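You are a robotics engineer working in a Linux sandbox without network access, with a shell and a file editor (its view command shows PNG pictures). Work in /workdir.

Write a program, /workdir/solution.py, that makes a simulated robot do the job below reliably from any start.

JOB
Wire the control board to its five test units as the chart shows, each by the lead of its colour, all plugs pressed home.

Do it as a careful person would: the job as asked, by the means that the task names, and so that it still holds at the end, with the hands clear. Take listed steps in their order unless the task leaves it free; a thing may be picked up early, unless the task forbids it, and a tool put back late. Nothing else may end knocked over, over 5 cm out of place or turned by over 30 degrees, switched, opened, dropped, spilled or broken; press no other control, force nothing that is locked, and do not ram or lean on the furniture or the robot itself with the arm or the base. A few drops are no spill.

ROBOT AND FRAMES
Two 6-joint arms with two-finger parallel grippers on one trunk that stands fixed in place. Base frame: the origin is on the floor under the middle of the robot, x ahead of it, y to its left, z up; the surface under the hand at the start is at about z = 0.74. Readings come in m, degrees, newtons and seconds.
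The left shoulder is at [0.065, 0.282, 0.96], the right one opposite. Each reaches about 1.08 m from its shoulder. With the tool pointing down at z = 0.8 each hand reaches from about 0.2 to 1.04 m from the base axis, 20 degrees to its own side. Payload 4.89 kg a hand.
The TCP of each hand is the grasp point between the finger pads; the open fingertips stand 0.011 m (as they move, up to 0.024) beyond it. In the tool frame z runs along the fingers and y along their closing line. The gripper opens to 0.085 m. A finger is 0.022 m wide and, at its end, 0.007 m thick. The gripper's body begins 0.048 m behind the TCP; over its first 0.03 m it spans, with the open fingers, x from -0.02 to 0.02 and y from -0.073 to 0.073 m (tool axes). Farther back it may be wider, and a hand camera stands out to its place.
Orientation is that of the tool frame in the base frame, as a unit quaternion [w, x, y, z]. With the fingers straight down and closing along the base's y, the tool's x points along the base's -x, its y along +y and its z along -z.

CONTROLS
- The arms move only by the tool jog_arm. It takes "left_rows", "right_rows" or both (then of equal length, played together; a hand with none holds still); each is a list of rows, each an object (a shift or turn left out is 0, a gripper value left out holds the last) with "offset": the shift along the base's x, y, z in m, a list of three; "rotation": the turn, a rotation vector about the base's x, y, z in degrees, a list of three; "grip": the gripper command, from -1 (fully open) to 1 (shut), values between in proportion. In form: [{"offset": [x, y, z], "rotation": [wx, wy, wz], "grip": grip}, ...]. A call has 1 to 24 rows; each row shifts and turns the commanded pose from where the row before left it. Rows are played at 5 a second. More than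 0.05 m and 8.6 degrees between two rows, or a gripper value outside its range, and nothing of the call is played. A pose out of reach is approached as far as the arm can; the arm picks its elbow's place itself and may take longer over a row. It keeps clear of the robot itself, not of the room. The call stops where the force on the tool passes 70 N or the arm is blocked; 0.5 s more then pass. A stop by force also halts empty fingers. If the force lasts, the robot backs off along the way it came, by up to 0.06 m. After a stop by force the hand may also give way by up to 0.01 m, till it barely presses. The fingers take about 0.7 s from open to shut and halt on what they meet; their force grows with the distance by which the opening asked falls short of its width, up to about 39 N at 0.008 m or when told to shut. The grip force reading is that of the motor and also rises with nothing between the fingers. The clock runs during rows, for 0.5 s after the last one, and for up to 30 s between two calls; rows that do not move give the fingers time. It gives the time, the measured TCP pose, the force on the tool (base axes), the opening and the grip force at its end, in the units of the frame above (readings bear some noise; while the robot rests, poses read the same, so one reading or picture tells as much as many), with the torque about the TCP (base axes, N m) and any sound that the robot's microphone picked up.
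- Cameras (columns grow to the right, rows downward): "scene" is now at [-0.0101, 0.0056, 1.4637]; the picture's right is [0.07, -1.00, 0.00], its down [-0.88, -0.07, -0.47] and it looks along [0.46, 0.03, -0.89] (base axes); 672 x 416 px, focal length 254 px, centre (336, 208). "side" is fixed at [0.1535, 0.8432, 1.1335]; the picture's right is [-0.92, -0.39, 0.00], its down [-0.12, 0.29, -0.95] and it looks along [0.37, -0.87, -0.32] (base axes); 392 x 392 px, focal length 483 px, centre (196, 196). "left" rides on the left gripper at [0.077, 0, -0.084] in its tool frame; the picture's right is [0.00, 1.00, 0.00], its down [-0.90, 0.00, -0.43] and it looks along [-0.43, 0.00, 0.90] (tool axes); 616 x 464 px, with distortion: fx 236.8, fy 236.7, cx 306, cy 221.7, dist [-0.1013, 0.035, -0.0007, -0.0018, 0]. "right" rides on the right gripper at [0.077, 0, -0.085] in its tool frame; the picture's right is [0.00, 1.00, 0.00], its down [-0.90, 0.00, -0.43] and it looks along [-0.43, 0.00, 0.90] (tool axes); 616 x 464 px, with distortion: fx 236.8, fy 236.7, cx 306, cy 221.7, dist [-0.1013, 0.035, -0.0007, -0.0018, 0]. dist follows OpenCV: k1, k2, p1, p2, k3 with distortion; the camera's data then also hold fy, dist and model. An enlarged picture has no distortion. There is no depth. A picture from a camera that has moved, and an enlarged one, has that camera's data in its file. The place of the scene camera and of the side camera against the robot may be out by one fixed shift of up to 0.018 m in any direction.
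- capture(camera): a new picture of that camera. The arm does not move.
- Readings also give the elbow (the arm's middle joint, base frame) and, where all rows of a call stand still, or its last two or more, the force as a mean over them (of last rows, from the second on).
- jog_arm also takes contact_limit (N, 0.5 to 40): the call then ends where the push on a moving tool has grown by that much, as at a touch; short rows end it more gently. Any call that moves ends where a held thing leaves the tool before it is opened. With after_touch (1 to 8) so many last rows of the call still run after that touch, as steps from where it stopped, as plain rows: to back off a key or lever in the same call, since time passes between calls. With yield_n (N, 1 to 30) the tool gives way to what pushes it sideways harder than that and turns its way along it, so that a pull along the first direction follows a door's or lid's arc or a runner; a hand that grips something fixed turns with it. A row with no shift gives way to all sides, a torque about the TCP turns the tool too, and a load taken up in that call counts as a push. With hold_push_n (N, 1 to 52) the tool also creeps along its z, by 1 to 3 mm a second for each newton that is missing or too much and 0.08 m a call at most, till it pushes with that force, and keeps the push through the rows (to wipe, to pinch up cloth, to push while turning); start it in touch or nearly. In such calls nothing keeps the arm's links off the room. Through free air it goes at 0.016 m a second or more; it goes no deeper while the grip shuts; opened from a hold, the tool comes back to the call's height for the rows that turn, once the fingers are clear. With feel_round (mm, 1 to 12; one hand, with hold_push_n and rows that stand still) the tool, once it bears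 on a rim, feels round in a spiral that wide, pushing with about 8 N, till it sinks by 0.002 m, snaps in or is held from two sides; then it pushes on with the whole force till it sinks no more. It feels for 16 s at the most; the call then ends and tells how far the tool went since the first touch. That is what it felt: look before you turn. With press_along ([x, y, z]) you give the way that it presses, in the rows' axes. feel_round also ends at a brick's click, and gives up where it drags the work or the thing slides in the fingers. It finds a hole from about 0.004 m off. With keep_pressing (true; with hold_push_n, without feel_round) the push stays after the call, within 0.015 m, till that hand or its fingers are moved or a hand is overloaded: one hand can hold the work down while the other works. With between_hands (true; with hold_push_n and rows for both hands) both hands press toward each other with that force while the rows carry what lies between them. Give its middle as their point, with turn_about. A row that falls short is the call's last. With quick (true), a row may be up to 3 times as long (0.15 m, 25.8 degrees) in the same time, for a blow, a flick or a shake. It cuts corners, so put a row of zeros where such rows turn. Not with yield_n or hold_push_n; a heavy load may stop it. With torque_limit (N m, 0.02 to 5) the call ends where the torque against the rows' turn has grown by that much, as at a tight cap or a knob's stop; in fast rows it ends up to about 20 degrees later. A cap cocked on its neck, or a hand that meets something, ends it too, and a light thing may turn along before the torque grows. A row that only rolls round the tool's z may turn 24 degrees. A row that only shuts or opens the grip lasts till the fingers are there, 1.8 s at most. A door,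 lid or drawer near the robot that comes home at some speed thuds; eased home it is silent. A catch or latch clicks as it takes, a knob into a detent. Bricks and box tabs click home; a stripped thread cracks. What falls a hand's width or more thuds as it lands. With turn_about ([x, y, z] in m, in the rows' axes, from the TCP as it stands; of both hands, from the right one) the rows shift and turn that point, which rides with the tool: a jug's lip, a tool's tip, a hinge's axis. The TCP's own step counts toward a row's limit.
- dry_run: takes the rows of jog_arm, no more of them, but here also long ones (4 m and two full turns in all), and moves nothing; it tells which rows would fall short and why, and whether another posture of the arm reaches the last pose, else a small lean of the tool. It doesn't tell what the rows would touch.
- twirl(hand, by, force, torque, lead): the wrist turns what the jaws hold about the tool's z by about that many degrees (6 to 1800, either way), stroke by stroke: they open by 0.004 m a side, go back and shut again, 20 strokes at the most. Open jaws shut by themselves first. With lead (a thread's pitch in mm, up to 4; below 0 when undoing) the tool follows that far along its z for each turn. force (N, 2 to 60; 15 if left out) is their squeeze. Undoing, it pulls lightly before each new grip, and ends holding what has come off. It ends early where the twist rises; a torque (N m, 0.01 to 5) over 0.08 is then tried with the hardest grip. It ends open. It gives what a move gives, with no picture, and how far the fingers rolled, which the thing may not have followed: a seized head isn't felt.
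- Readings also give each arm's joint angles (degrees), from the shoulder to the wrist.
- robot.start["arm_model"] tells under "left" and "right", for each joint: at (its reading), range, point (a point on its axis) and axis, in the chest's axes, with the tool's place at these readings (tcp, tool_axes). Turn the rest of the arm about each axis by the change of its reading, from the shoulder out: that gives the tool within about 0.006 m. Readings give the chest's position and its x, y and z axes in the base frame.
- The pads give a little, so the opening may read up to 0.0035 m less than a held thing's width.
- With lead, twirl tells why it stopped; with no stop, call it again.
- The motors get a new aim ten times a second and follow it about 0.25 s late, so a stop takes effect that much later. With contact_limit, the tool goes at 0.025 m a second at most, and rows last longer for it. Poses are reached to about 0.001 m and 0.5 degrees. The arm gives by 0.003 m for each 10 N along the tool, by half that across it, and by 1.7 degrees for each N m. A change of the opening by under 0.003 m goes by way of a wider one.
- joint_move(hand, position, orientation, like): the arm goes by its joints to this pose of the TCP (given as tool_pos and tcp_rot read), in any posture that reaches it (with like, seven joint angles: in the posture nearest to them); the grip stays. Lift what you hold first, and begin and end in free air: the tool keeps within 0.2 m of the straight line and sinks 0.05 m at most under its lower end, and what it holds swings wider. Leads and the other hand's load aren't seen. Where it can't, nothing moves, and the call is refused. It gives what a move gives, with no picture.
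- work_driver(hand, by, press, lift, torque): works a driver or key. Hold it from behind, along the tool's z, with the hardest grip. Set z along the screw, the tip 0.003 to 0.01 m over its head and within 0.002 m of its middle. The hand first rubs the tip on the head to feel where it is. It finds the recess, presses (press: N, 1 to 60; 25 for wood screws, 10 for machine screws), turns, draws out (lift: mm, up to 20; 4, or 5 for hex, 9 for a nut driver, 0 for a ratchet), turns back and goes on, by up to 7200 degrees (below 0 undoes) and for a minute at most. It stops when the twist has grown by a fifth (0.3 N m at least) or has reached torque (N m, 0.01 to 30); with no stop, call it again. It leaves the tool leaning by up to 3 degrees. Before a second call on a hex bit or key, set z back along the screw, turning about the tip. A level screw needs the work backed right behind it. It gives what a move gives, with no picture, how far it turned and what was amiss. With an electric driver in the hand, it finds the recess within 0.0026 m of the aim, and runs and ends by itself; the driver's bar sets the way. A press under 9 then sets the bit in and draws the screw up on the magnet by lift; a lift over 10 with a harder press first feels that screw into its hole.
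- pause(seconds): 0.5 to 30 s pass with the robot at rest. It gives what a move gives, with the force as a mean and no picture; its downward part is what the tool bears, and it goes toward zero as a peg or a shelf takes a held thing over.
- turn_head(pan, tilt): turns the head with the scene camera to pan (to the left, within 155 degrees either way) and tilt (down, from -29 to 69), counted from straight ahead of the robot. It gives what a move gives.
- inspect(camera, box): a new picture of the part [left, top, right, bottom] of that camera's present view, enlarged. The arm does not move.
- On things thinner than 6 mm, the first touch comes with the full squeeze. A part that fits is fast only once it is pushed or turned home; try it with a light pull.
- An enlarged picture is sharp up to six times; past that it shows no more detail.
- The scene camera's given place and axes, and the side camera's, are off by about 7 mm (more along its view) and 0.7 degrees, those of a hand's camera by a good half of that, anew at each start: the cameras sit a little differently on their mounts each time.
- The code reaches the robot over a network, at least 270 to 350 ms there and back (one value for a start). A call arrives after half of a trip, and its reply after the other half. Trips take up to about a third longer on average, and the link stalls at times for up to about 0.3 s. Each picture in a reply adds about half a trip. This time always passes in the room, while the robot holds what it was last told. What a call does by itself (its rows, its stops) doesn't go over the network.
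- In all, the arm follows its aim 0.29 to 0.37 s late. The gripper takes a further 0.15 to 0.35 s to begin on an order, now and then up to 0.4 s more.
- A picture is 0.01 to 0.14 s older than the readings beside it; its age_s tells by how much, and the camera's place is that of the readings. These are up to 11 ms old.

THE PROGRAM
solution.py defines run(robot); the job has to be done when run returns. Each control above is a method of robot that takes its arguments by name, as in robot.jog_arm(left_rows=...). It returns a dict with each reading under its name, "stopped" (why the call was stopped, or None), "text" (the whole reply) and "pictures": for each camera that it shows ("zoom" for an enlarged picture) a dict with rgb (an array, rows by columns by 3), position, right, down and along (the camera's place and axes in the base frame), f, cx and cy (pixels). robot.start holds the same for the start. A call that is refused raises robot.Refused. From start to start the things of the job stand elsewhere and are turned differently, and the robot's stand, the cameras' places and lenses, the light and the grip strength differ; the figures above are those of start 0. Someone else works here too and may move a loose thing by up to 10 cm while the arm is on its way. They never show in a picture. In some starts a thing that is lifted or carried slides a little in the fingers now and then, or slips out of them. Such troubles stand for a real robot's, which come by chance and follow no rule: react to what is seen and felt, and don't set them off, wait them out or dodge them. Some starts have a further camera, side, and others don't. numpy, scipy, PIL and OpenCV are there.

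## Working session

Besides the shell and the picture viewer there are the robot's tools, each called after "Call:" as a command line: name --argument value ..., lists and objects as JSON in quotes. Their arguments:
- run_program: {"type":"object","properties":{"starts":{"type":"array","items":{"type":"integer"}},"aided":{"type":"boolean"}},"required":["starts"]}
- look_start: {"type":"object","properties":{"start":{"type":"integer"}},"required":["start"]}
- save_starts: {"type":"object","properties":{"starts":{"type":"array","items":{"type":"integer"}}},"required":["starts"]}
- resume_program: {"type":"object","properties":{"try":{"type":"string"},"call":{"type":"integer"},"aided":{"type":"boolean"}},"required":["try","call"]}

Start 0 reads:
time_s: 0.0
left_tool_pos: [0.6294, 0.3081, 1.022]
left_tcp_rot: [0.0, 0.0, 1.0, 0.0]
left_force: [0.4, 0.5, -0.4]
left_torque: [0.01, -0.02, 0.02]
left_finger_gap: 0.0851
left_grasp_force: 0.0
left_joint angles: [-2.2, 12.1, 0.0, 94.5, 106.5, 90.0, -2.2]
left_elbow: [0.1524, 0.4164, 1.3782]
right_tool_pos: [0.6071, -0.2862, 0.9996]
right_tcp_rot: [0.0, 0.0, 1.0, 0.0]
right_force: [0.9, -0.2, -0.5]
right_torque: [-0.01, -0.01, 0.01]
right_finger_gap: 0.0851
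right_grasp_force: 0.0
right_joint angles: [0.0, 10.8, 0.0, 99.5, 110.3, 90.0, 0.0]
right_elbow: [0.1376, -0.4147, 1.3774]
chest position: [0.0001, 0.0001, 0.9601]
chest axes: [[1.0, 0.0, 0.0], [0.0, 1.0, 0.0], [0.0, 0.0, 1.0]]
head pan, tilt: [4.2, 62.3]
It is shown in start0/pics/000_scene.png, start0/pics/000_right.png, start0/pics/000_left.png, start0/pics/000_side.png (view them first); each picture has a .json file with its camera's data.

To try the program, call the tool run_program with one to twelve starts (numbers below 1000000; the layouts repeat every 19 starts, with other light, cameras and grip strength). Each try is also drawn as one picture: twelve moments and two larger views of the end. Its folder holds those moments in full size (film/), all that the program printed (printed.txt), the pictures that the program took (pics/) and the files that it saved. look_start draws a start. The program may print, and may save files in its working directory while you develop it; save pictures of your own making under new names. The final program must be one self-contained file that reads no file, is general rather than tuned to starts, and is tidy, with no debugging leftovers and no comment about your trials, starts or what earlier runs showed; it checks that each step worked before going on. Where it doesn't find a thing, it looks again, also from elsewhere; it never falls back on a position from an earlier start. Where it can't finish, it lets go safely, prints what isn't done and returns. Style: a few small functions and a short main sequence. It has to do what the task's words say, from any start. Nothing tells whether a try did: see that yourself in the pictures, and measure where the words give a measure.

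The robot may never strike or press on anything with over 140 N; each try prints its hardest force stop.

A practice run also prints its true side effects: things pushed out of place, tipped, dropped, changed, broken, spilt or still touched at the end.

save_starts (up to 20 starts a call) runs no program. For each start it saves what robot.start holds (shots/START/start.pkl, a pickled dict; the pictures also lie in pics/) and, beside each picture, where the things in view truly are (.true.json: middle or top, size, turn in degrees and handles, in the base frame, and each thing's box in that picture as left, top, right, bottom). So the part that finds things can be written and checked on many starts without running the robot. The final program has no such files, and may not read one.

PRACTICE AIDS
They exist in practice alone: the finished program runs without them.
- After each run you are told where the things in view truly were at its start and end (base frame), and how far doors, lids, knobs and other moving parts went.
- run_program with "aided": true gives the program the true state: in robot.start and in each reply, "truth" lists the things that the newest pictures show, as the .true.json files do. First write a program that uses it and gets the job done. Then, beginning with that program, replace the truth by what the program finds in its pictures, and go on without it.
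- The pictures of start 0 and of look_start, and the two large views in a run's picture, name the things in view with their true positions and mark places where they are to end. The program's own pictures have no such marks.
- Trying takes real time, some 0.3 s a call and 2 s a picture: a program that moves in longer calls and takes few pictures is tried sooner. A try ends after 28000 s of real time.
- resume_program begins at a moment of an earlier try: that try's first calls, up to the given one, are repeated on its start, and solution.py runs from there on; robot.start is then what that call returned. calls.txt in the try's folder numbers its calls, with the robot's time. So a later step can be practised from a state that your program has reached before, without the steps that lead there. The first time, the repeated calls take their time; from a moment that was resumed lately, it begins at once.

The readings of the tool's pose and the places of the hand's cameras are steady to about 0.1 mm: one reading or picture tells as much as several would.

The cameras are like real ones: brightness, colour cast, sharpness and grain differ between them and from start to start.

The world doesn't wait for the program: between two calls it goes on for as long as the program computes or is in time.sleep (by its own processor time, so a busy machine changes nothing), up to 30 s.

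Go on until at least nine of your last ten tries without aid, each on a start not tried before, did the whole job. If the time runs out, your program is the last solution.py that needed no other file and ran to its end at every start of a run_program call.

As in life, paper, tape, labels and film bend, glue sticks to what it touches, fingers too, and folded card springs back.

```bash
cd /workdir; ls -laR . | head -50; for f in start0/pics/*.json; do echo $f; cat $f; echo; done; nproc; free -g; python3 -V; python3 -c "import cv2, scipy, numpy; print(cv2.__version__, scipy.__version__, numpy.__version__)"
```

```text
.:
total 16
drwxr-xr-x  4 agent agent 4096 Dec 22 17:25 .
drwxr-xr-x 22 root  root  4096 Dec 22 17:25 ..
drwxr-xr-x  2 agent agent 4096 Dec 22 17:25 pics
drwxr-xr-x  3 agent agent 4096 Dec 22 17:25 start0

./pics:
total 8
drwxr-xr-x 2 agent agent 4096 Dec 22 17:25 .
drwxr-xr-x 4 agent agent 4096 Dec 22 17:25 ..

./start0:
total 12
drwxr-xr-x 3 agent agent 4096 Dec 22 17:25 .
drwxr-xr-x 4 agent agent 4096 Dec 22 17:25 ..
drwxr-xr-x 2 agent agent 4096 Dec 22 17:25 pics

./start0/pics:
total 1388
drwxr-xr-x 2 agent agent   4096 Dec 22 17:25 .
drwxr-xr-x 3 agent agent   4096 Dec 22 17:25 ..
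-rw-r--r-- 1 agent agent    274 Jan  1  1970 000_left.json
-rw-r--r-- 1 agent agent 349877 Jan  1  1970 000_left.png
-rw-r--r-- 1 agent agent    270 Jan  1  1970 000_right.json
-rw-r--r-- 1 agent agent 353104 Jan  1  1970 000_right.png
-rw-r--r-- 1 agent agent    199 Jan  1  1970 000_scene.json
-rw-r--r-- 1 agent agent 429448 Jan  1  1970 000_scene.png
-rw-r--r-- 1 agent agent    199 Jan  1  1970 000_side.json
-rw-r--r-- 1 agent agent 254315 Jan  1  1970 000_side.png
start0/pics/000_left.json
{"position": [0.5521, 0.308, 1.1072], "right": [0.0012, 1.0, 0.0001], "down": [0.9025, -0.0012, 0.4308], "along": [0.4308, -0.0004, -0.9025], "f": 236.8, "cx": 306.0, "cy": 221.7, "fy": 236.7, "dist": [-0.1013, 0.035, -0.0007, -0.0018, 0], "model": "radial", "age_s": 0.047}
start0/pics/000_right.json
{"position": [0.53, -0.2847, 1.0848], "right": [0.0014, 1.0, 0.0007], "down": [0.9026, -0.0016, 0.4305], "along": [0.4305, 0.0, -0.9026], "f": 236.8, "cx": 306.0, "cy": 221.7, "fy": 236.7, "dist": [-0.1013, 0.035, -0.0007, -0.0018, 0], "model": "radial", "age_s": 0.027}
start0/pics/000_scene.json
{"position": [-0.0101, 0.0056, 1.4637], "right": [0.0739, -0.9973, 0.0], "down": [-0.8829, -0.0654, -0.4651], "along": [0.4638, 0.0344, -0.8853], "f": 254.5, "cx": 336.0, "cy": 208.0, "age_s": 0.054}
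start0/pics/000_side.json
{"position": [0.1535, 0.8432, 1.1335], "right": [-0.9201, -0.3916, 0.0], "down": [-0.1248, 0.2933, -0.9479], "along": [0.3712, -0.8722, -0.3187], "f": 483.4, "cx": 196.0, "cy": 196.0, "age_s": 0.082}
2
               total        used        free      shared  buff/cache   available
Mem:               3           0           3           0           0           3
Swap:              0           0           0
Python 3.13.15
4.12.0 1.16.1 2.3.5
```

View /workdir/start0/pics/000_scene.png

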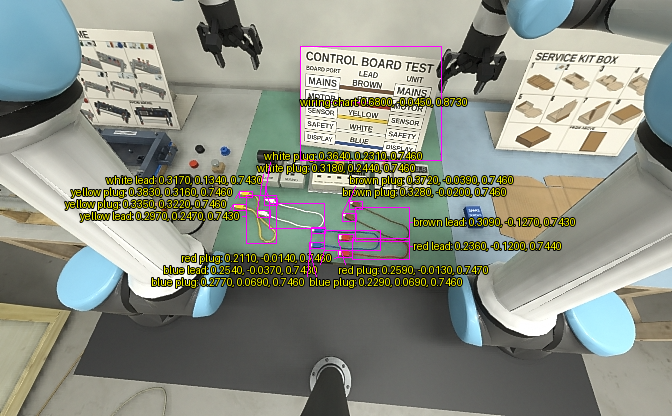

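View /workdir/start0/pics/000_right.png

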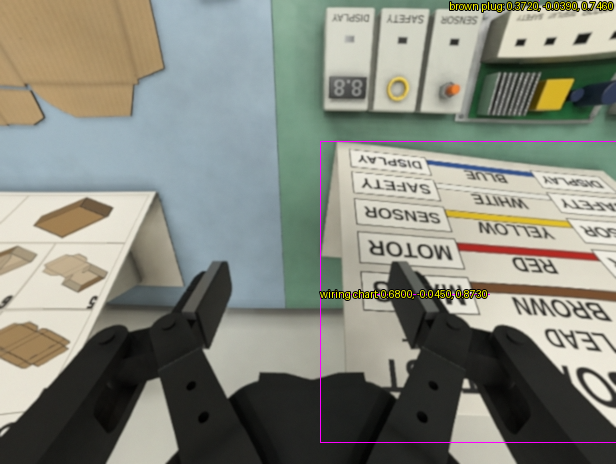

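View /workdir/start0/pics/000_left.png

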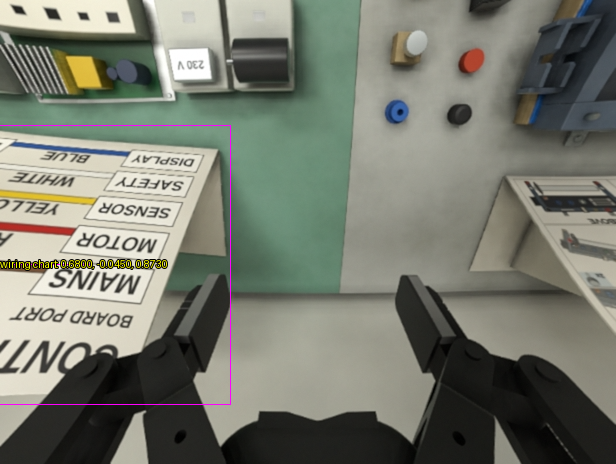

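View /workdir/start0/pics/000_side.png

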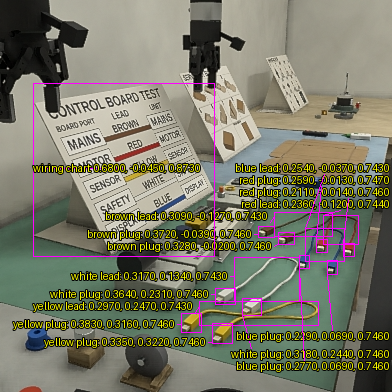

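Call:
save_starts --starts '[0,1,2,3,4,5,6,7,8,9,10,11,12,13,14,15,16,17,18]'

```text
shots/0: start.pkl, pics/000_scene.true.json, pics/000_right.true.json, pics/000_left.true.json, pics/000_side.true.json
shots/1: start.pkl, pics/000_scene.true.json, pics/000_right.true.json, pics/000_left.true.json, pics/000_side.true.json
shots/2: start.pkl, pics/000_scene.true.json, pics/000_right.true.json, pics/000_left.true.json, pics/000_side.true.json
shots/3: start.pkl, pics/000_scene.true.json, pics/000_right.true.json, pics/000_left.true.json, pics/000_side.true.json
shots/4: start.pkl, pics/000_scene.true.json, pics/000_right.true.json, pics/000_left.true.json, pics/000_side.true.json
shots/5: start.pkl, pics/000_scene.true.json, pics/000_right.true.json, pics/000_left.true.json, pics/000_side.true.json
shots/6: start.pkl, pics/000_scene.true.json, pics/000_right.true.json, pics/000_left.true.json, pics/000_side.true.json
shots/7: start.pkl, pics/000_scene.true.json, pics/000_right.true.json, pics/000_left.true.json, pics/000_side.true.json
shots/8: start.pkl, pics/000_scene.true.json, pics/000_right.true.json, pics/000_left.true.json, pics/000_side.true.json
shots/9: start.pkl, pics/000_scene.true.json, pics/000_right.true.json, pics/000_left.true.json, pics/000_side.true.json
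shots/10: start.pkl, pics/000_scene.true.json, pics/000_right.true.json, pics/000_left.true.json, pics/000_side.true.json
shots/11: start.pkl, pics/000_scene.true.json, pics/000_right.true.json, pics/000_left.true.json, pics/000_side.true.json
shots/12: start.pkl, pics/000_scene.true.json, pics/000_right.true.json, pics/000_left.true.json, pics/000_side.true.json
shots/13: start.pkl, pics/000_scene.true.json, pics/000_right.true.json, pics/000_left.true.json, pics/000_side.true.json
shots/14: start.pkl, pics/000_scene.true.json, pics/000_right.true.json, pics/000_left.true.json, pics/000_side.true.json
shots/15: start.pkl, pics/000_scene.true.json, pics/000_right.true.json, pics/000_left.true.json, pics/000_side.true.json
shots/16: start.pkl, pics/000_scene.true.json, pics/000_right.true.json, pics/000_left.true.json, pics/000_side.true.json
shots/17: start.pkl, pics/000_scene.true.json, pics/000_right.true.json, pics/000_left.true.json, pics/000_side.true.json
shots/18: start.pkl, pics/000_scene.true.json, pics/000_right.true.json, pics/000_left.true.json, pics/000_side.true.json
```

```bash
cd /workdir; ls shots/0 shots/0/pics; cat shots/0/pics/000_scene.true.json; echo; python3 -c "
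import pickle
d=pickle.load(open('shots/0/start.pkl','rb'))
for k,v in d.items():
    if k=='pictures':
        for c,p in v.items():
            print(c,{a:(b if a!='rgb' else b.shape) for a,b in p.items()})
    else: print(k,':',v)
"
```

```text
shots/0:
pics
start.pkl

shots/0/pics:
000_left.json
000_left.png
000_left.true.json
000_right.json
000_right.png
000_right.true.json
000_scene.json
000_scene.png
000_scene.true.json
000_side.json
000_side.png
000_side.true.json
{"time_s": 0.0, "things": [{"name": "brown lead", "centre": [0.309, -0.127, 0.743], "corners": [[0.267, -0.186, 0.742], [0.301, -0.198, 0.742], [0.364, -0.058, 0.746], [0.32, -0.039, 0.746]], "top_z": 0.746, "box": [355, 207, 409, 241]}, {"name": "brown plug", "centre": [0.328, -0.02, 0.746], "size": [0.016, 0.013, 0.042], "yaw": -23.0, "tilt": 90, "foot_top_z": [0.74, 0.753], "box": [342, 213, 356, 221]}, {"name": "brown plug", "centre": [0.372, -0.039, 0.746], "size": [0.016, 0.013, 0.042], "yaw": -23.0, "tilt": 90, "foot_top_z": [0.74, 0.753], "box": [349, 201, 362, 209]}, {"name": "red lead", "centre": [0.236, -0.12, 0.744], "corners": [[0.212, -0.034, 0.746], [0.218, -0.187, 0.742], [0.255, -0.192, 0.743], [0.259, -0.033, 0.746]], "top_z": 0.746, "box": [352, 238, 409, 259]}, {"name": "red plug", "centre": [0.211, -0.014, 0.746], "size": [0.016, 0.013, 0.042], "yaw": 1.0, "tilt": 90, "foot_top_z": [0.74, 0.753], "box": [338, 250, 352, 257]}, {"name": "red plug", "centre": [0.259, -0.013, 0.747], "size": [0.016, 0.013, 0.042], "yaw": 0.0, "tilt": 90, "foot_top_z": [0.74, 0.753], "box": [338, 234, 353, 241]}, {"name": "yellow lead", "centre": [0.297, 0.247, 0.743], "corners": [[0.23, 0.215, 0.742], [0.249, 0.196, 0.742], [0.379, 0.291, 0.746], [0.38, 0.296, 0.746]], "top_z": 0.746, "box": [246, 195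, 276, 243]}, {"name": "yellow plug", "centre": [0.335, 0.322, 0.746], "size": [0.013, 0.013, 0.042], "yaw": -7.0, "tilt": 90, "foot_top_z": [0.74, 0.753], "box": [233, 204, 246, 210]}, {"name": "yellow plug", "centre": [0.383, 0.316, 0.746], "size": [0.013, 0.013, 0.042], "yaw": -8.0, "tilt": 90, "foot_top_z": [0.74, 0.753], "box": [239, 191, 252, 197]}, {"name": "white lead", "centre": [0.317, 0.134, 0.743], "corners": [[0.288, 0.07, 0.742], [0.323, 0.062, 0.742], [0.358, 0.211, 0.746], [0.312, 0.225, 0.746]], "top_z": 0.746, "box": [269, 203, 324, 228]}, {"name": "white plug", "centre": [0.318, 0.244, 0.746], "size": [0.013, 0.013, 0.042], "yaw": -16.0, "tilt": 90, "foot_top_z": [0.74, 0.753], "box": [257, 210, 270, 217]}, {"name": "white plug", "centre": [0.364, 0.231, 0.746], "size": [0.013, 0.013, 0.042], "yaw": -16.0, "tilt": 90, "foot_top_z": [0.74, 0.753], "box": [264, 198, 277, 205]}, {"name": "blue lead", "centre": [0.254, -0.037, 0.743], "corners": [[0.229, 0.049, 0.746], [0.236, -0.103, 0.742], [0.275, -0.105, 0.742], [0.277, 0.049, 0.746]], "top_z": 0.746, "box": [324, 230, 380, 250]}, {"name": "blue plug", "centre": [0.229, 0.069, 0.746], "size": [0.013, 0.013, 0.042], "yaw": 0.0, "tilt": 90, "foot_top_z": [0.74, 0.753], "box": [309, 242, 324, 248]}, {"name": "blue plug", "centre": [0.277, 0.069, 0.746], "size": [0.013, 0.013, 0.042], "yaw": 0.0, "tilt": 90, "foot_top_z": [0.74, 0.753], "box": [311, 227, 325, 233]}, {"name": "wiring chart", "centre": [0.68, -0.045, 0.873], "size": [0.42, 0.193, 0.265], "yaw": -95.0, "tilt": 0, "foot_top_z": [0.74, 1.005], "box": [300, 46, 441, 160]}]}
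stopped : None
text : time_s: 0.0
left_tool_pos: [0.6294, 0.3081, 1.022]
left_tcp_rot: [0.0, 0.0, 1.0, 0.0]
left_force: [0.4, 0.5, -0.4]
left_torque: [0.01, -0.02, 0.02]
left_finger_gap: 0.0851
left_grasp_force: 0.0
left_joint angles: [-2.2, 12.1, 0.0, 94.5, 106.5, 90.0, -2.2]
left_elbow: [0.1524, 0.4164, 1.3782]
right_tool_pos: [0.6071, -0.2862, 0.9996]
right_tcp_rot: [0.0, 0.0, 1.0, 0.0]
right_force: [0.9, -0.2, -0.5]
right_torque: [-0.01, -0.01, 0.01]
right_finger_gap: 0.0851
right_grasp_force: 0.0
right_joint angles: [0.0, 10.8, 0.0, 99.5, 110.3, 90.0, 0.0]
right_elbow: [0.1376, -0.4147, 1.3774]
chest position: [0.0001, 0.0001, 0.9601]
chest axes: [[1.0, 0.0, 0.0], [0.0, 1.0, 0.0], [0.0, 0.0, 1.0]]
head pan, tilt: [4.2, 62.3]
time_s : 0.0
left_tool_pos : [0.6294, 0.3081, 1.022]
left_tcp_rot : [0.0, 0.0, 1.0, 0.0]
left_force : [0.4, 0.5, -0.4]
left_torque : [0.01, -0.02, 0.02]
left_finger_gap : 0.0851
left_grasp_force : 0.0
left_joint angles : [-2.2, 12.1, 0.0, 94.5, 106.5, 90.0, -2.2]
left_elbow : [0.1524, 0.4164, 1.3782]
right_tool_pos : [0.6071, -0.2862, 0.9996]
right_tcp_rot : [0.0, 0.0, 1.0, 0.0]
right_force : [0.9, -0.2, -0.5]
right_torque : [-0.01, -0.01, 0.01]
right_finger_gap : 0.0851
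right_grasp_force : 0.0
right_joint angles : [0.0, 10.8, 0.0, 99.5, 110.3, 90.0, 0.0]
right_elbow : [0.1376, -0.4147, 1.3774]
chest position : [0.0001, 0.0001, 0.9601]
chest axes : [[1.0, 0.0, 0.0], [0.0, 1.0, 0.0], [0.0, 0.0, 1.0]]
head pan, tilt : [4.2, 62.3]
scene {'position': array([-0.0101,  0.0056,  1.4637]), 'right': array([ 0.0739, -0.9973,  0.    ]), 'down': array([-0.8829, -0.0654, -0.4651]), 'along': array([ 0.4638,  0.0344, -0.8853]), 'f': 254.5, 'cx': 336.0, 'cy': 208.0, 'age_s': 0.054, 'rgb': (416, 672, 3)}
right {'position': array([ 0.53  , -0.2847,  1.0848]), 'right': array([1.4e-03, 1.0e+00, 7.0e-04]), 'down': array([ 0.9026, -0.0016,  0.4305]), 'along': array([ 0.4305,  0.    , -0.9026]), 'f': 236.8, 'cx': 306.0, 'cy': 221.7, 'fy': 236.7, 'dist': array([-0.1013,  0.035 , -0.0007, -0.0018,  0.    ]), 'model': 'radial', 'age_s': 0.027, 'rgb': (464, 616, 3)}
left {'position': array([0.5521, 0.308 , 1.1072]), 'right': array([1.2e-03, 1.0e+00, 1.0e-04]), 'down': array([ 0.9025, -0.0012,  0.4308]), 'along': array([ 4.308e-01, -4.000e-04, -9.025e-01]), 'f': 236.8, 'cx': 306.0, 'cy': 221.7, 'fy': 236.7, 'dist': array([-0.1013,  0.035 , -0.0007, -0.0018,  0.    ]), 'model': 'radial', 'age_s': 0.047, 'rgb': (464, 616, 3)}
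side {'position': array([0.1535, 0.8432, 1.1335]), 'right': array([-0.9201, -0.3916,  0.    ]), 'down': array([-0.1248,  0.2933, -0.9479]), 'along': array([ 0.3712, -0.8722, -0.3187]), 'f': 483.4, 'cx': 196.0, 'cy': 196.0, 'age_s': 0.082, 'rgb': (392, 392, 3)}
arm_model : {'left': {'at': [-2.24, 12.06, 0.0, 94.48, 106.54, 89.98, -2.23], 'range': [[-170.0, 170.0], [-95.0, 112.0], [0.0, 0.0], [2.0, 164.0], [-66.0, 273.0], [-170.0, 170.0], [-175.0, 175.0]], 'point': [[0.06, 0.42, 0.0], [0.0654, 0.2821, 0.0], [0.0654, 0.2821, 0.0], [0.149, 0.4165, 0.4156], [0.5245, 0.4311, 0.3041], [0.5294, 0.3042, 0.3041], [0.6294, 0.3081, 0.2041]], 'axis': [[0.0, 0.0, -1.0], [-0.039, 0.9992, 0.0], [0.0, 0.0, 0.0], [-0.039, 0.9992, 0.0], [0.039, -0.9992, 0.0], [0.9992, 0.039, 0.0002], [-0.0002, 0.0003, 1.0]], 'slides': [False, False, False, False, False, False, False], 'tcp': [0.6294, 0.3081, 0.0621], 'tool_axes': [[-1.0, -0.0002, -0.0002], [-0.0002, 1.0, -0.0003], [0.0002, -0.0003, -1.0]]}, 'right': {'at': [-0.03, 10.76, 0.0, 99.52, 110.28, 90.0, -0.03], 'range': [[-170.0, 170.0], [-95.0, 112.0], [0.0, 0.0], [2.0, 164.0], [-66.0, 273.0], [-170.0, 170.0], [-175.0, 175.0]], 'point': [[0.06, -0.42, 0.0], [0.0601, -0.282, 0.0], [0.0601, -0.282, 0.0], [0.1393, -0.413, 0.4175], [0.507, -0.4132, 0.2817], [0.5071, -0.2862, 0.2817], [0.6071, -0.2863, 0.1817]], 'axis': [[0.0, 0.0, 1.0], [0.0005, 1.0, 0.0], [0.0, 0.0, 0.0], [0.0005, 1.0, 0.0], [-0.0005, -1.0, 0.0], [-1.0, 0.0005, 0.0], [0.0, 0.0, -1.0]], 'slides': [False, False, False, False, False, False, False], 'tcp': [0.6071, -0.2862, 0.0396], 'tool_axes': [[-1.0, 0.0, 0.0], [0.0, 1.0, 0.0], [0.0, 0.0, -1.0]]}}
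```

```bash
cd /workdir; mkdir -p v; cat > mont.py <<'E'
import pickle, numpy as np, cv2, json
ims=[]
for s in range(19):
    d=pickle.load(open(f'shots/{s}/start.pkl','rb'))
    im=d['pictures']['scene']['rgb'][20:300,170:500]
    im=cv2.resize(im,None,fx=2,fy=2,interpolation=cv2.INTER_CUBIC)
    cv2.putText(im,str(s),(5,30),0,1,(255,0,0),2)
    ims.append(im)
    print(s,d['left_tool_pos'],d['right_tool_pos'],d['head pan, tilt'],d['chest position'],list(d['pictures']), d['pictures']['scene']['f'], d['pictures']['left']['f'], d['pictures']['left']['rgb'].shape)
ims.append(ims[0]*0)
for k in range(0,20,6):
    g=(ims+[ims[-1]]*4)[k:k+6]
    m=np.vstack([np.hstack(g[:3]),np.hstack(g[3:])])
    cv2.imwrite(f'v/m{k}.png',m[...,::-1])
E
python3 mont.py
```

```text
0 [0.6294, 0.3081, 1.022] [0.6071, -0.2862, 0.9996] [4.2, 62.3] [0.0001, 0.0001, 0.9601] ['scene', 'right', 'left', 'side'] 254.5 236.8 (464, 616, 3)
1 [0.6833, 0.2832, 1.0547] [0.648, -0.3143, 0.9985] [4.0, 63.1] [-0.0, 0.0, 0.9599] ['scene', 'right', 'left', 'side'] 258.2 236.8 (464, 616, 3)
2 [0.6345, 0.3327, 0.9975] [0.6786, -0.2367, 1.0047] [2.5, 63.6] [0.0001, 0.0001, 0.96] ['scene', 'right', 'left', 'side'] 283.4 236.8 (464, 616, 3)
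3 [0.5201, 0.2092, 1.0975] [0.5634, -0.2889, 1.0852] [2.7, 60.3] [0.0002, -0.0002, 0.96] ['scene', 'right', 'left', 'side'] 280.5 236.8 (464, 616, 3)
4 [0.541, 0.1467, 1.0556] [0.5848, -0.3686, 1.0809] [-10.1, 59.5] [-0.0001, 0.0002, 0.96] ['scene', 'right', 'left', 'side'] 285.2 236.8 (464, 616, 3)
5 [0.5054, 0.2424, 1.0604] [0.6982, -0.3548, 1.0077] [-1.6, 68.8] [0.0002, 0.0002, 0.9601] ['scene', 'right', 'left', 'side'] 269.4 236.8 (464, 616, 3)
6 [0.5967, 0.2478, 1.0782] [0.6452, -0.3111, 1.029] [-7.9, 63.1] [0.0, -0.0001, 0.96] ['scene', 'right', 'left', 'side'] 334.9 236.8 (464, 616, 3)
7 [0.6366, 0.2101, 1.0656] [0.6637, -0.2933, 0.9904] [-9.1, 64.5] [0.0002, 0.0, 0.9599] ['scene', 'right', 'left', 'side'] 276.9 236.8 (464, 616, 3)
8 [0.5587, 0.3357, 1.039] [0.5929, -0.2276, 1.0106] [-0.1, 60.7] [-0.0001, -0.0, 0.9599] ['scene', 'right', 'left', 'side'] 264.9 236.8 (464, 616, 3)
9 [0.6647, 0.3263, 1.0165] [0.6474, -0.2195, 1.0136] [1.2, 62.2] [0.0, -0.0001, 0.9599] ['scene', 'right', 'left', 'side'] 335.7 236.8 (464, 616, 3)
10 [0.6424, 0.4246, 1.0419] [0.535, -0.1671, 1.047] [12.2, 62.5] [-0.0001, 0.0, 0.9599] ['scene', 'right', 'left', 'side'] 317.0 236.8 (464, 616, 3)
11 [0.5946, 0.2362, 1.0175] [0.5816, -0.2234, 1.0261] [1.0, 59.8] [0.0001, 0.0001, 0.96] ['scene', 'right', 'left', 'side'] 278.2 236.8 (464, 616, 3)
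12 [0.535, 0.1672, 1.0345] [0.6741, -0.3508, 1.0895] [10.1, 65.0] [0.0001, 0.0001, 0.9602] ['scene', 'right', 'left', 'side'] 253.0 236.8 (464, 616, 3)
13 [0.5753, 0.209, 1.0285] [0.6873, -0.2712, 1.048] [2.1, 61.1] [0.0001, 0.0001, 0.9599] ['scene', 'right', 'left', 'side'] 277.4 236.8 (464, 616, 3)
14 [0.5224, 0.2028, 1.0292] [0.6288, -0.2886, 0.9956] [-7.3, 63.1] [0.0001, 0.0, 0.96] ['scene', 'right', 'left', 'side'] 322.4 236.8 (464, 616, 3)
15 [0.6327, 0.3078, 0.9966] [0.5729, -0.1915, 1.058] [-7.1, 62.7] [-0.0, -0.0001, 0.96] ['scene', 'right', 'left', 'side'] 330.8 236.8 (464, 616, 3)
16 [0.5216, 0.2051, 1.0681] [0.6578, -0.3053, 1.0231] [4.3, 61.4] [-0.0001, 0.0001, 0.9599] ['scene', 'right', 'left', 'side'] 300.9 236.8 (464, 616, 3)
17 [0.5999, 0.289, 1.0187] [0.6894, -0.298, 1.0429] [-10.7, 64.8] [-0.0001, 0.0001, 0.9601] ['scene', 'right', 'left', 'side'] 268.6 236.8 (464, 616, 3)
18 [0.628, 0.2325, 0.996] [0.5217, -0.2054, 1.0501] [-9.5, 61.3] [-0.0, 0.0, 0.96] ['scene', 'right', 'left', 'side'] 260.0 236.8 (464, 616, 3)
```

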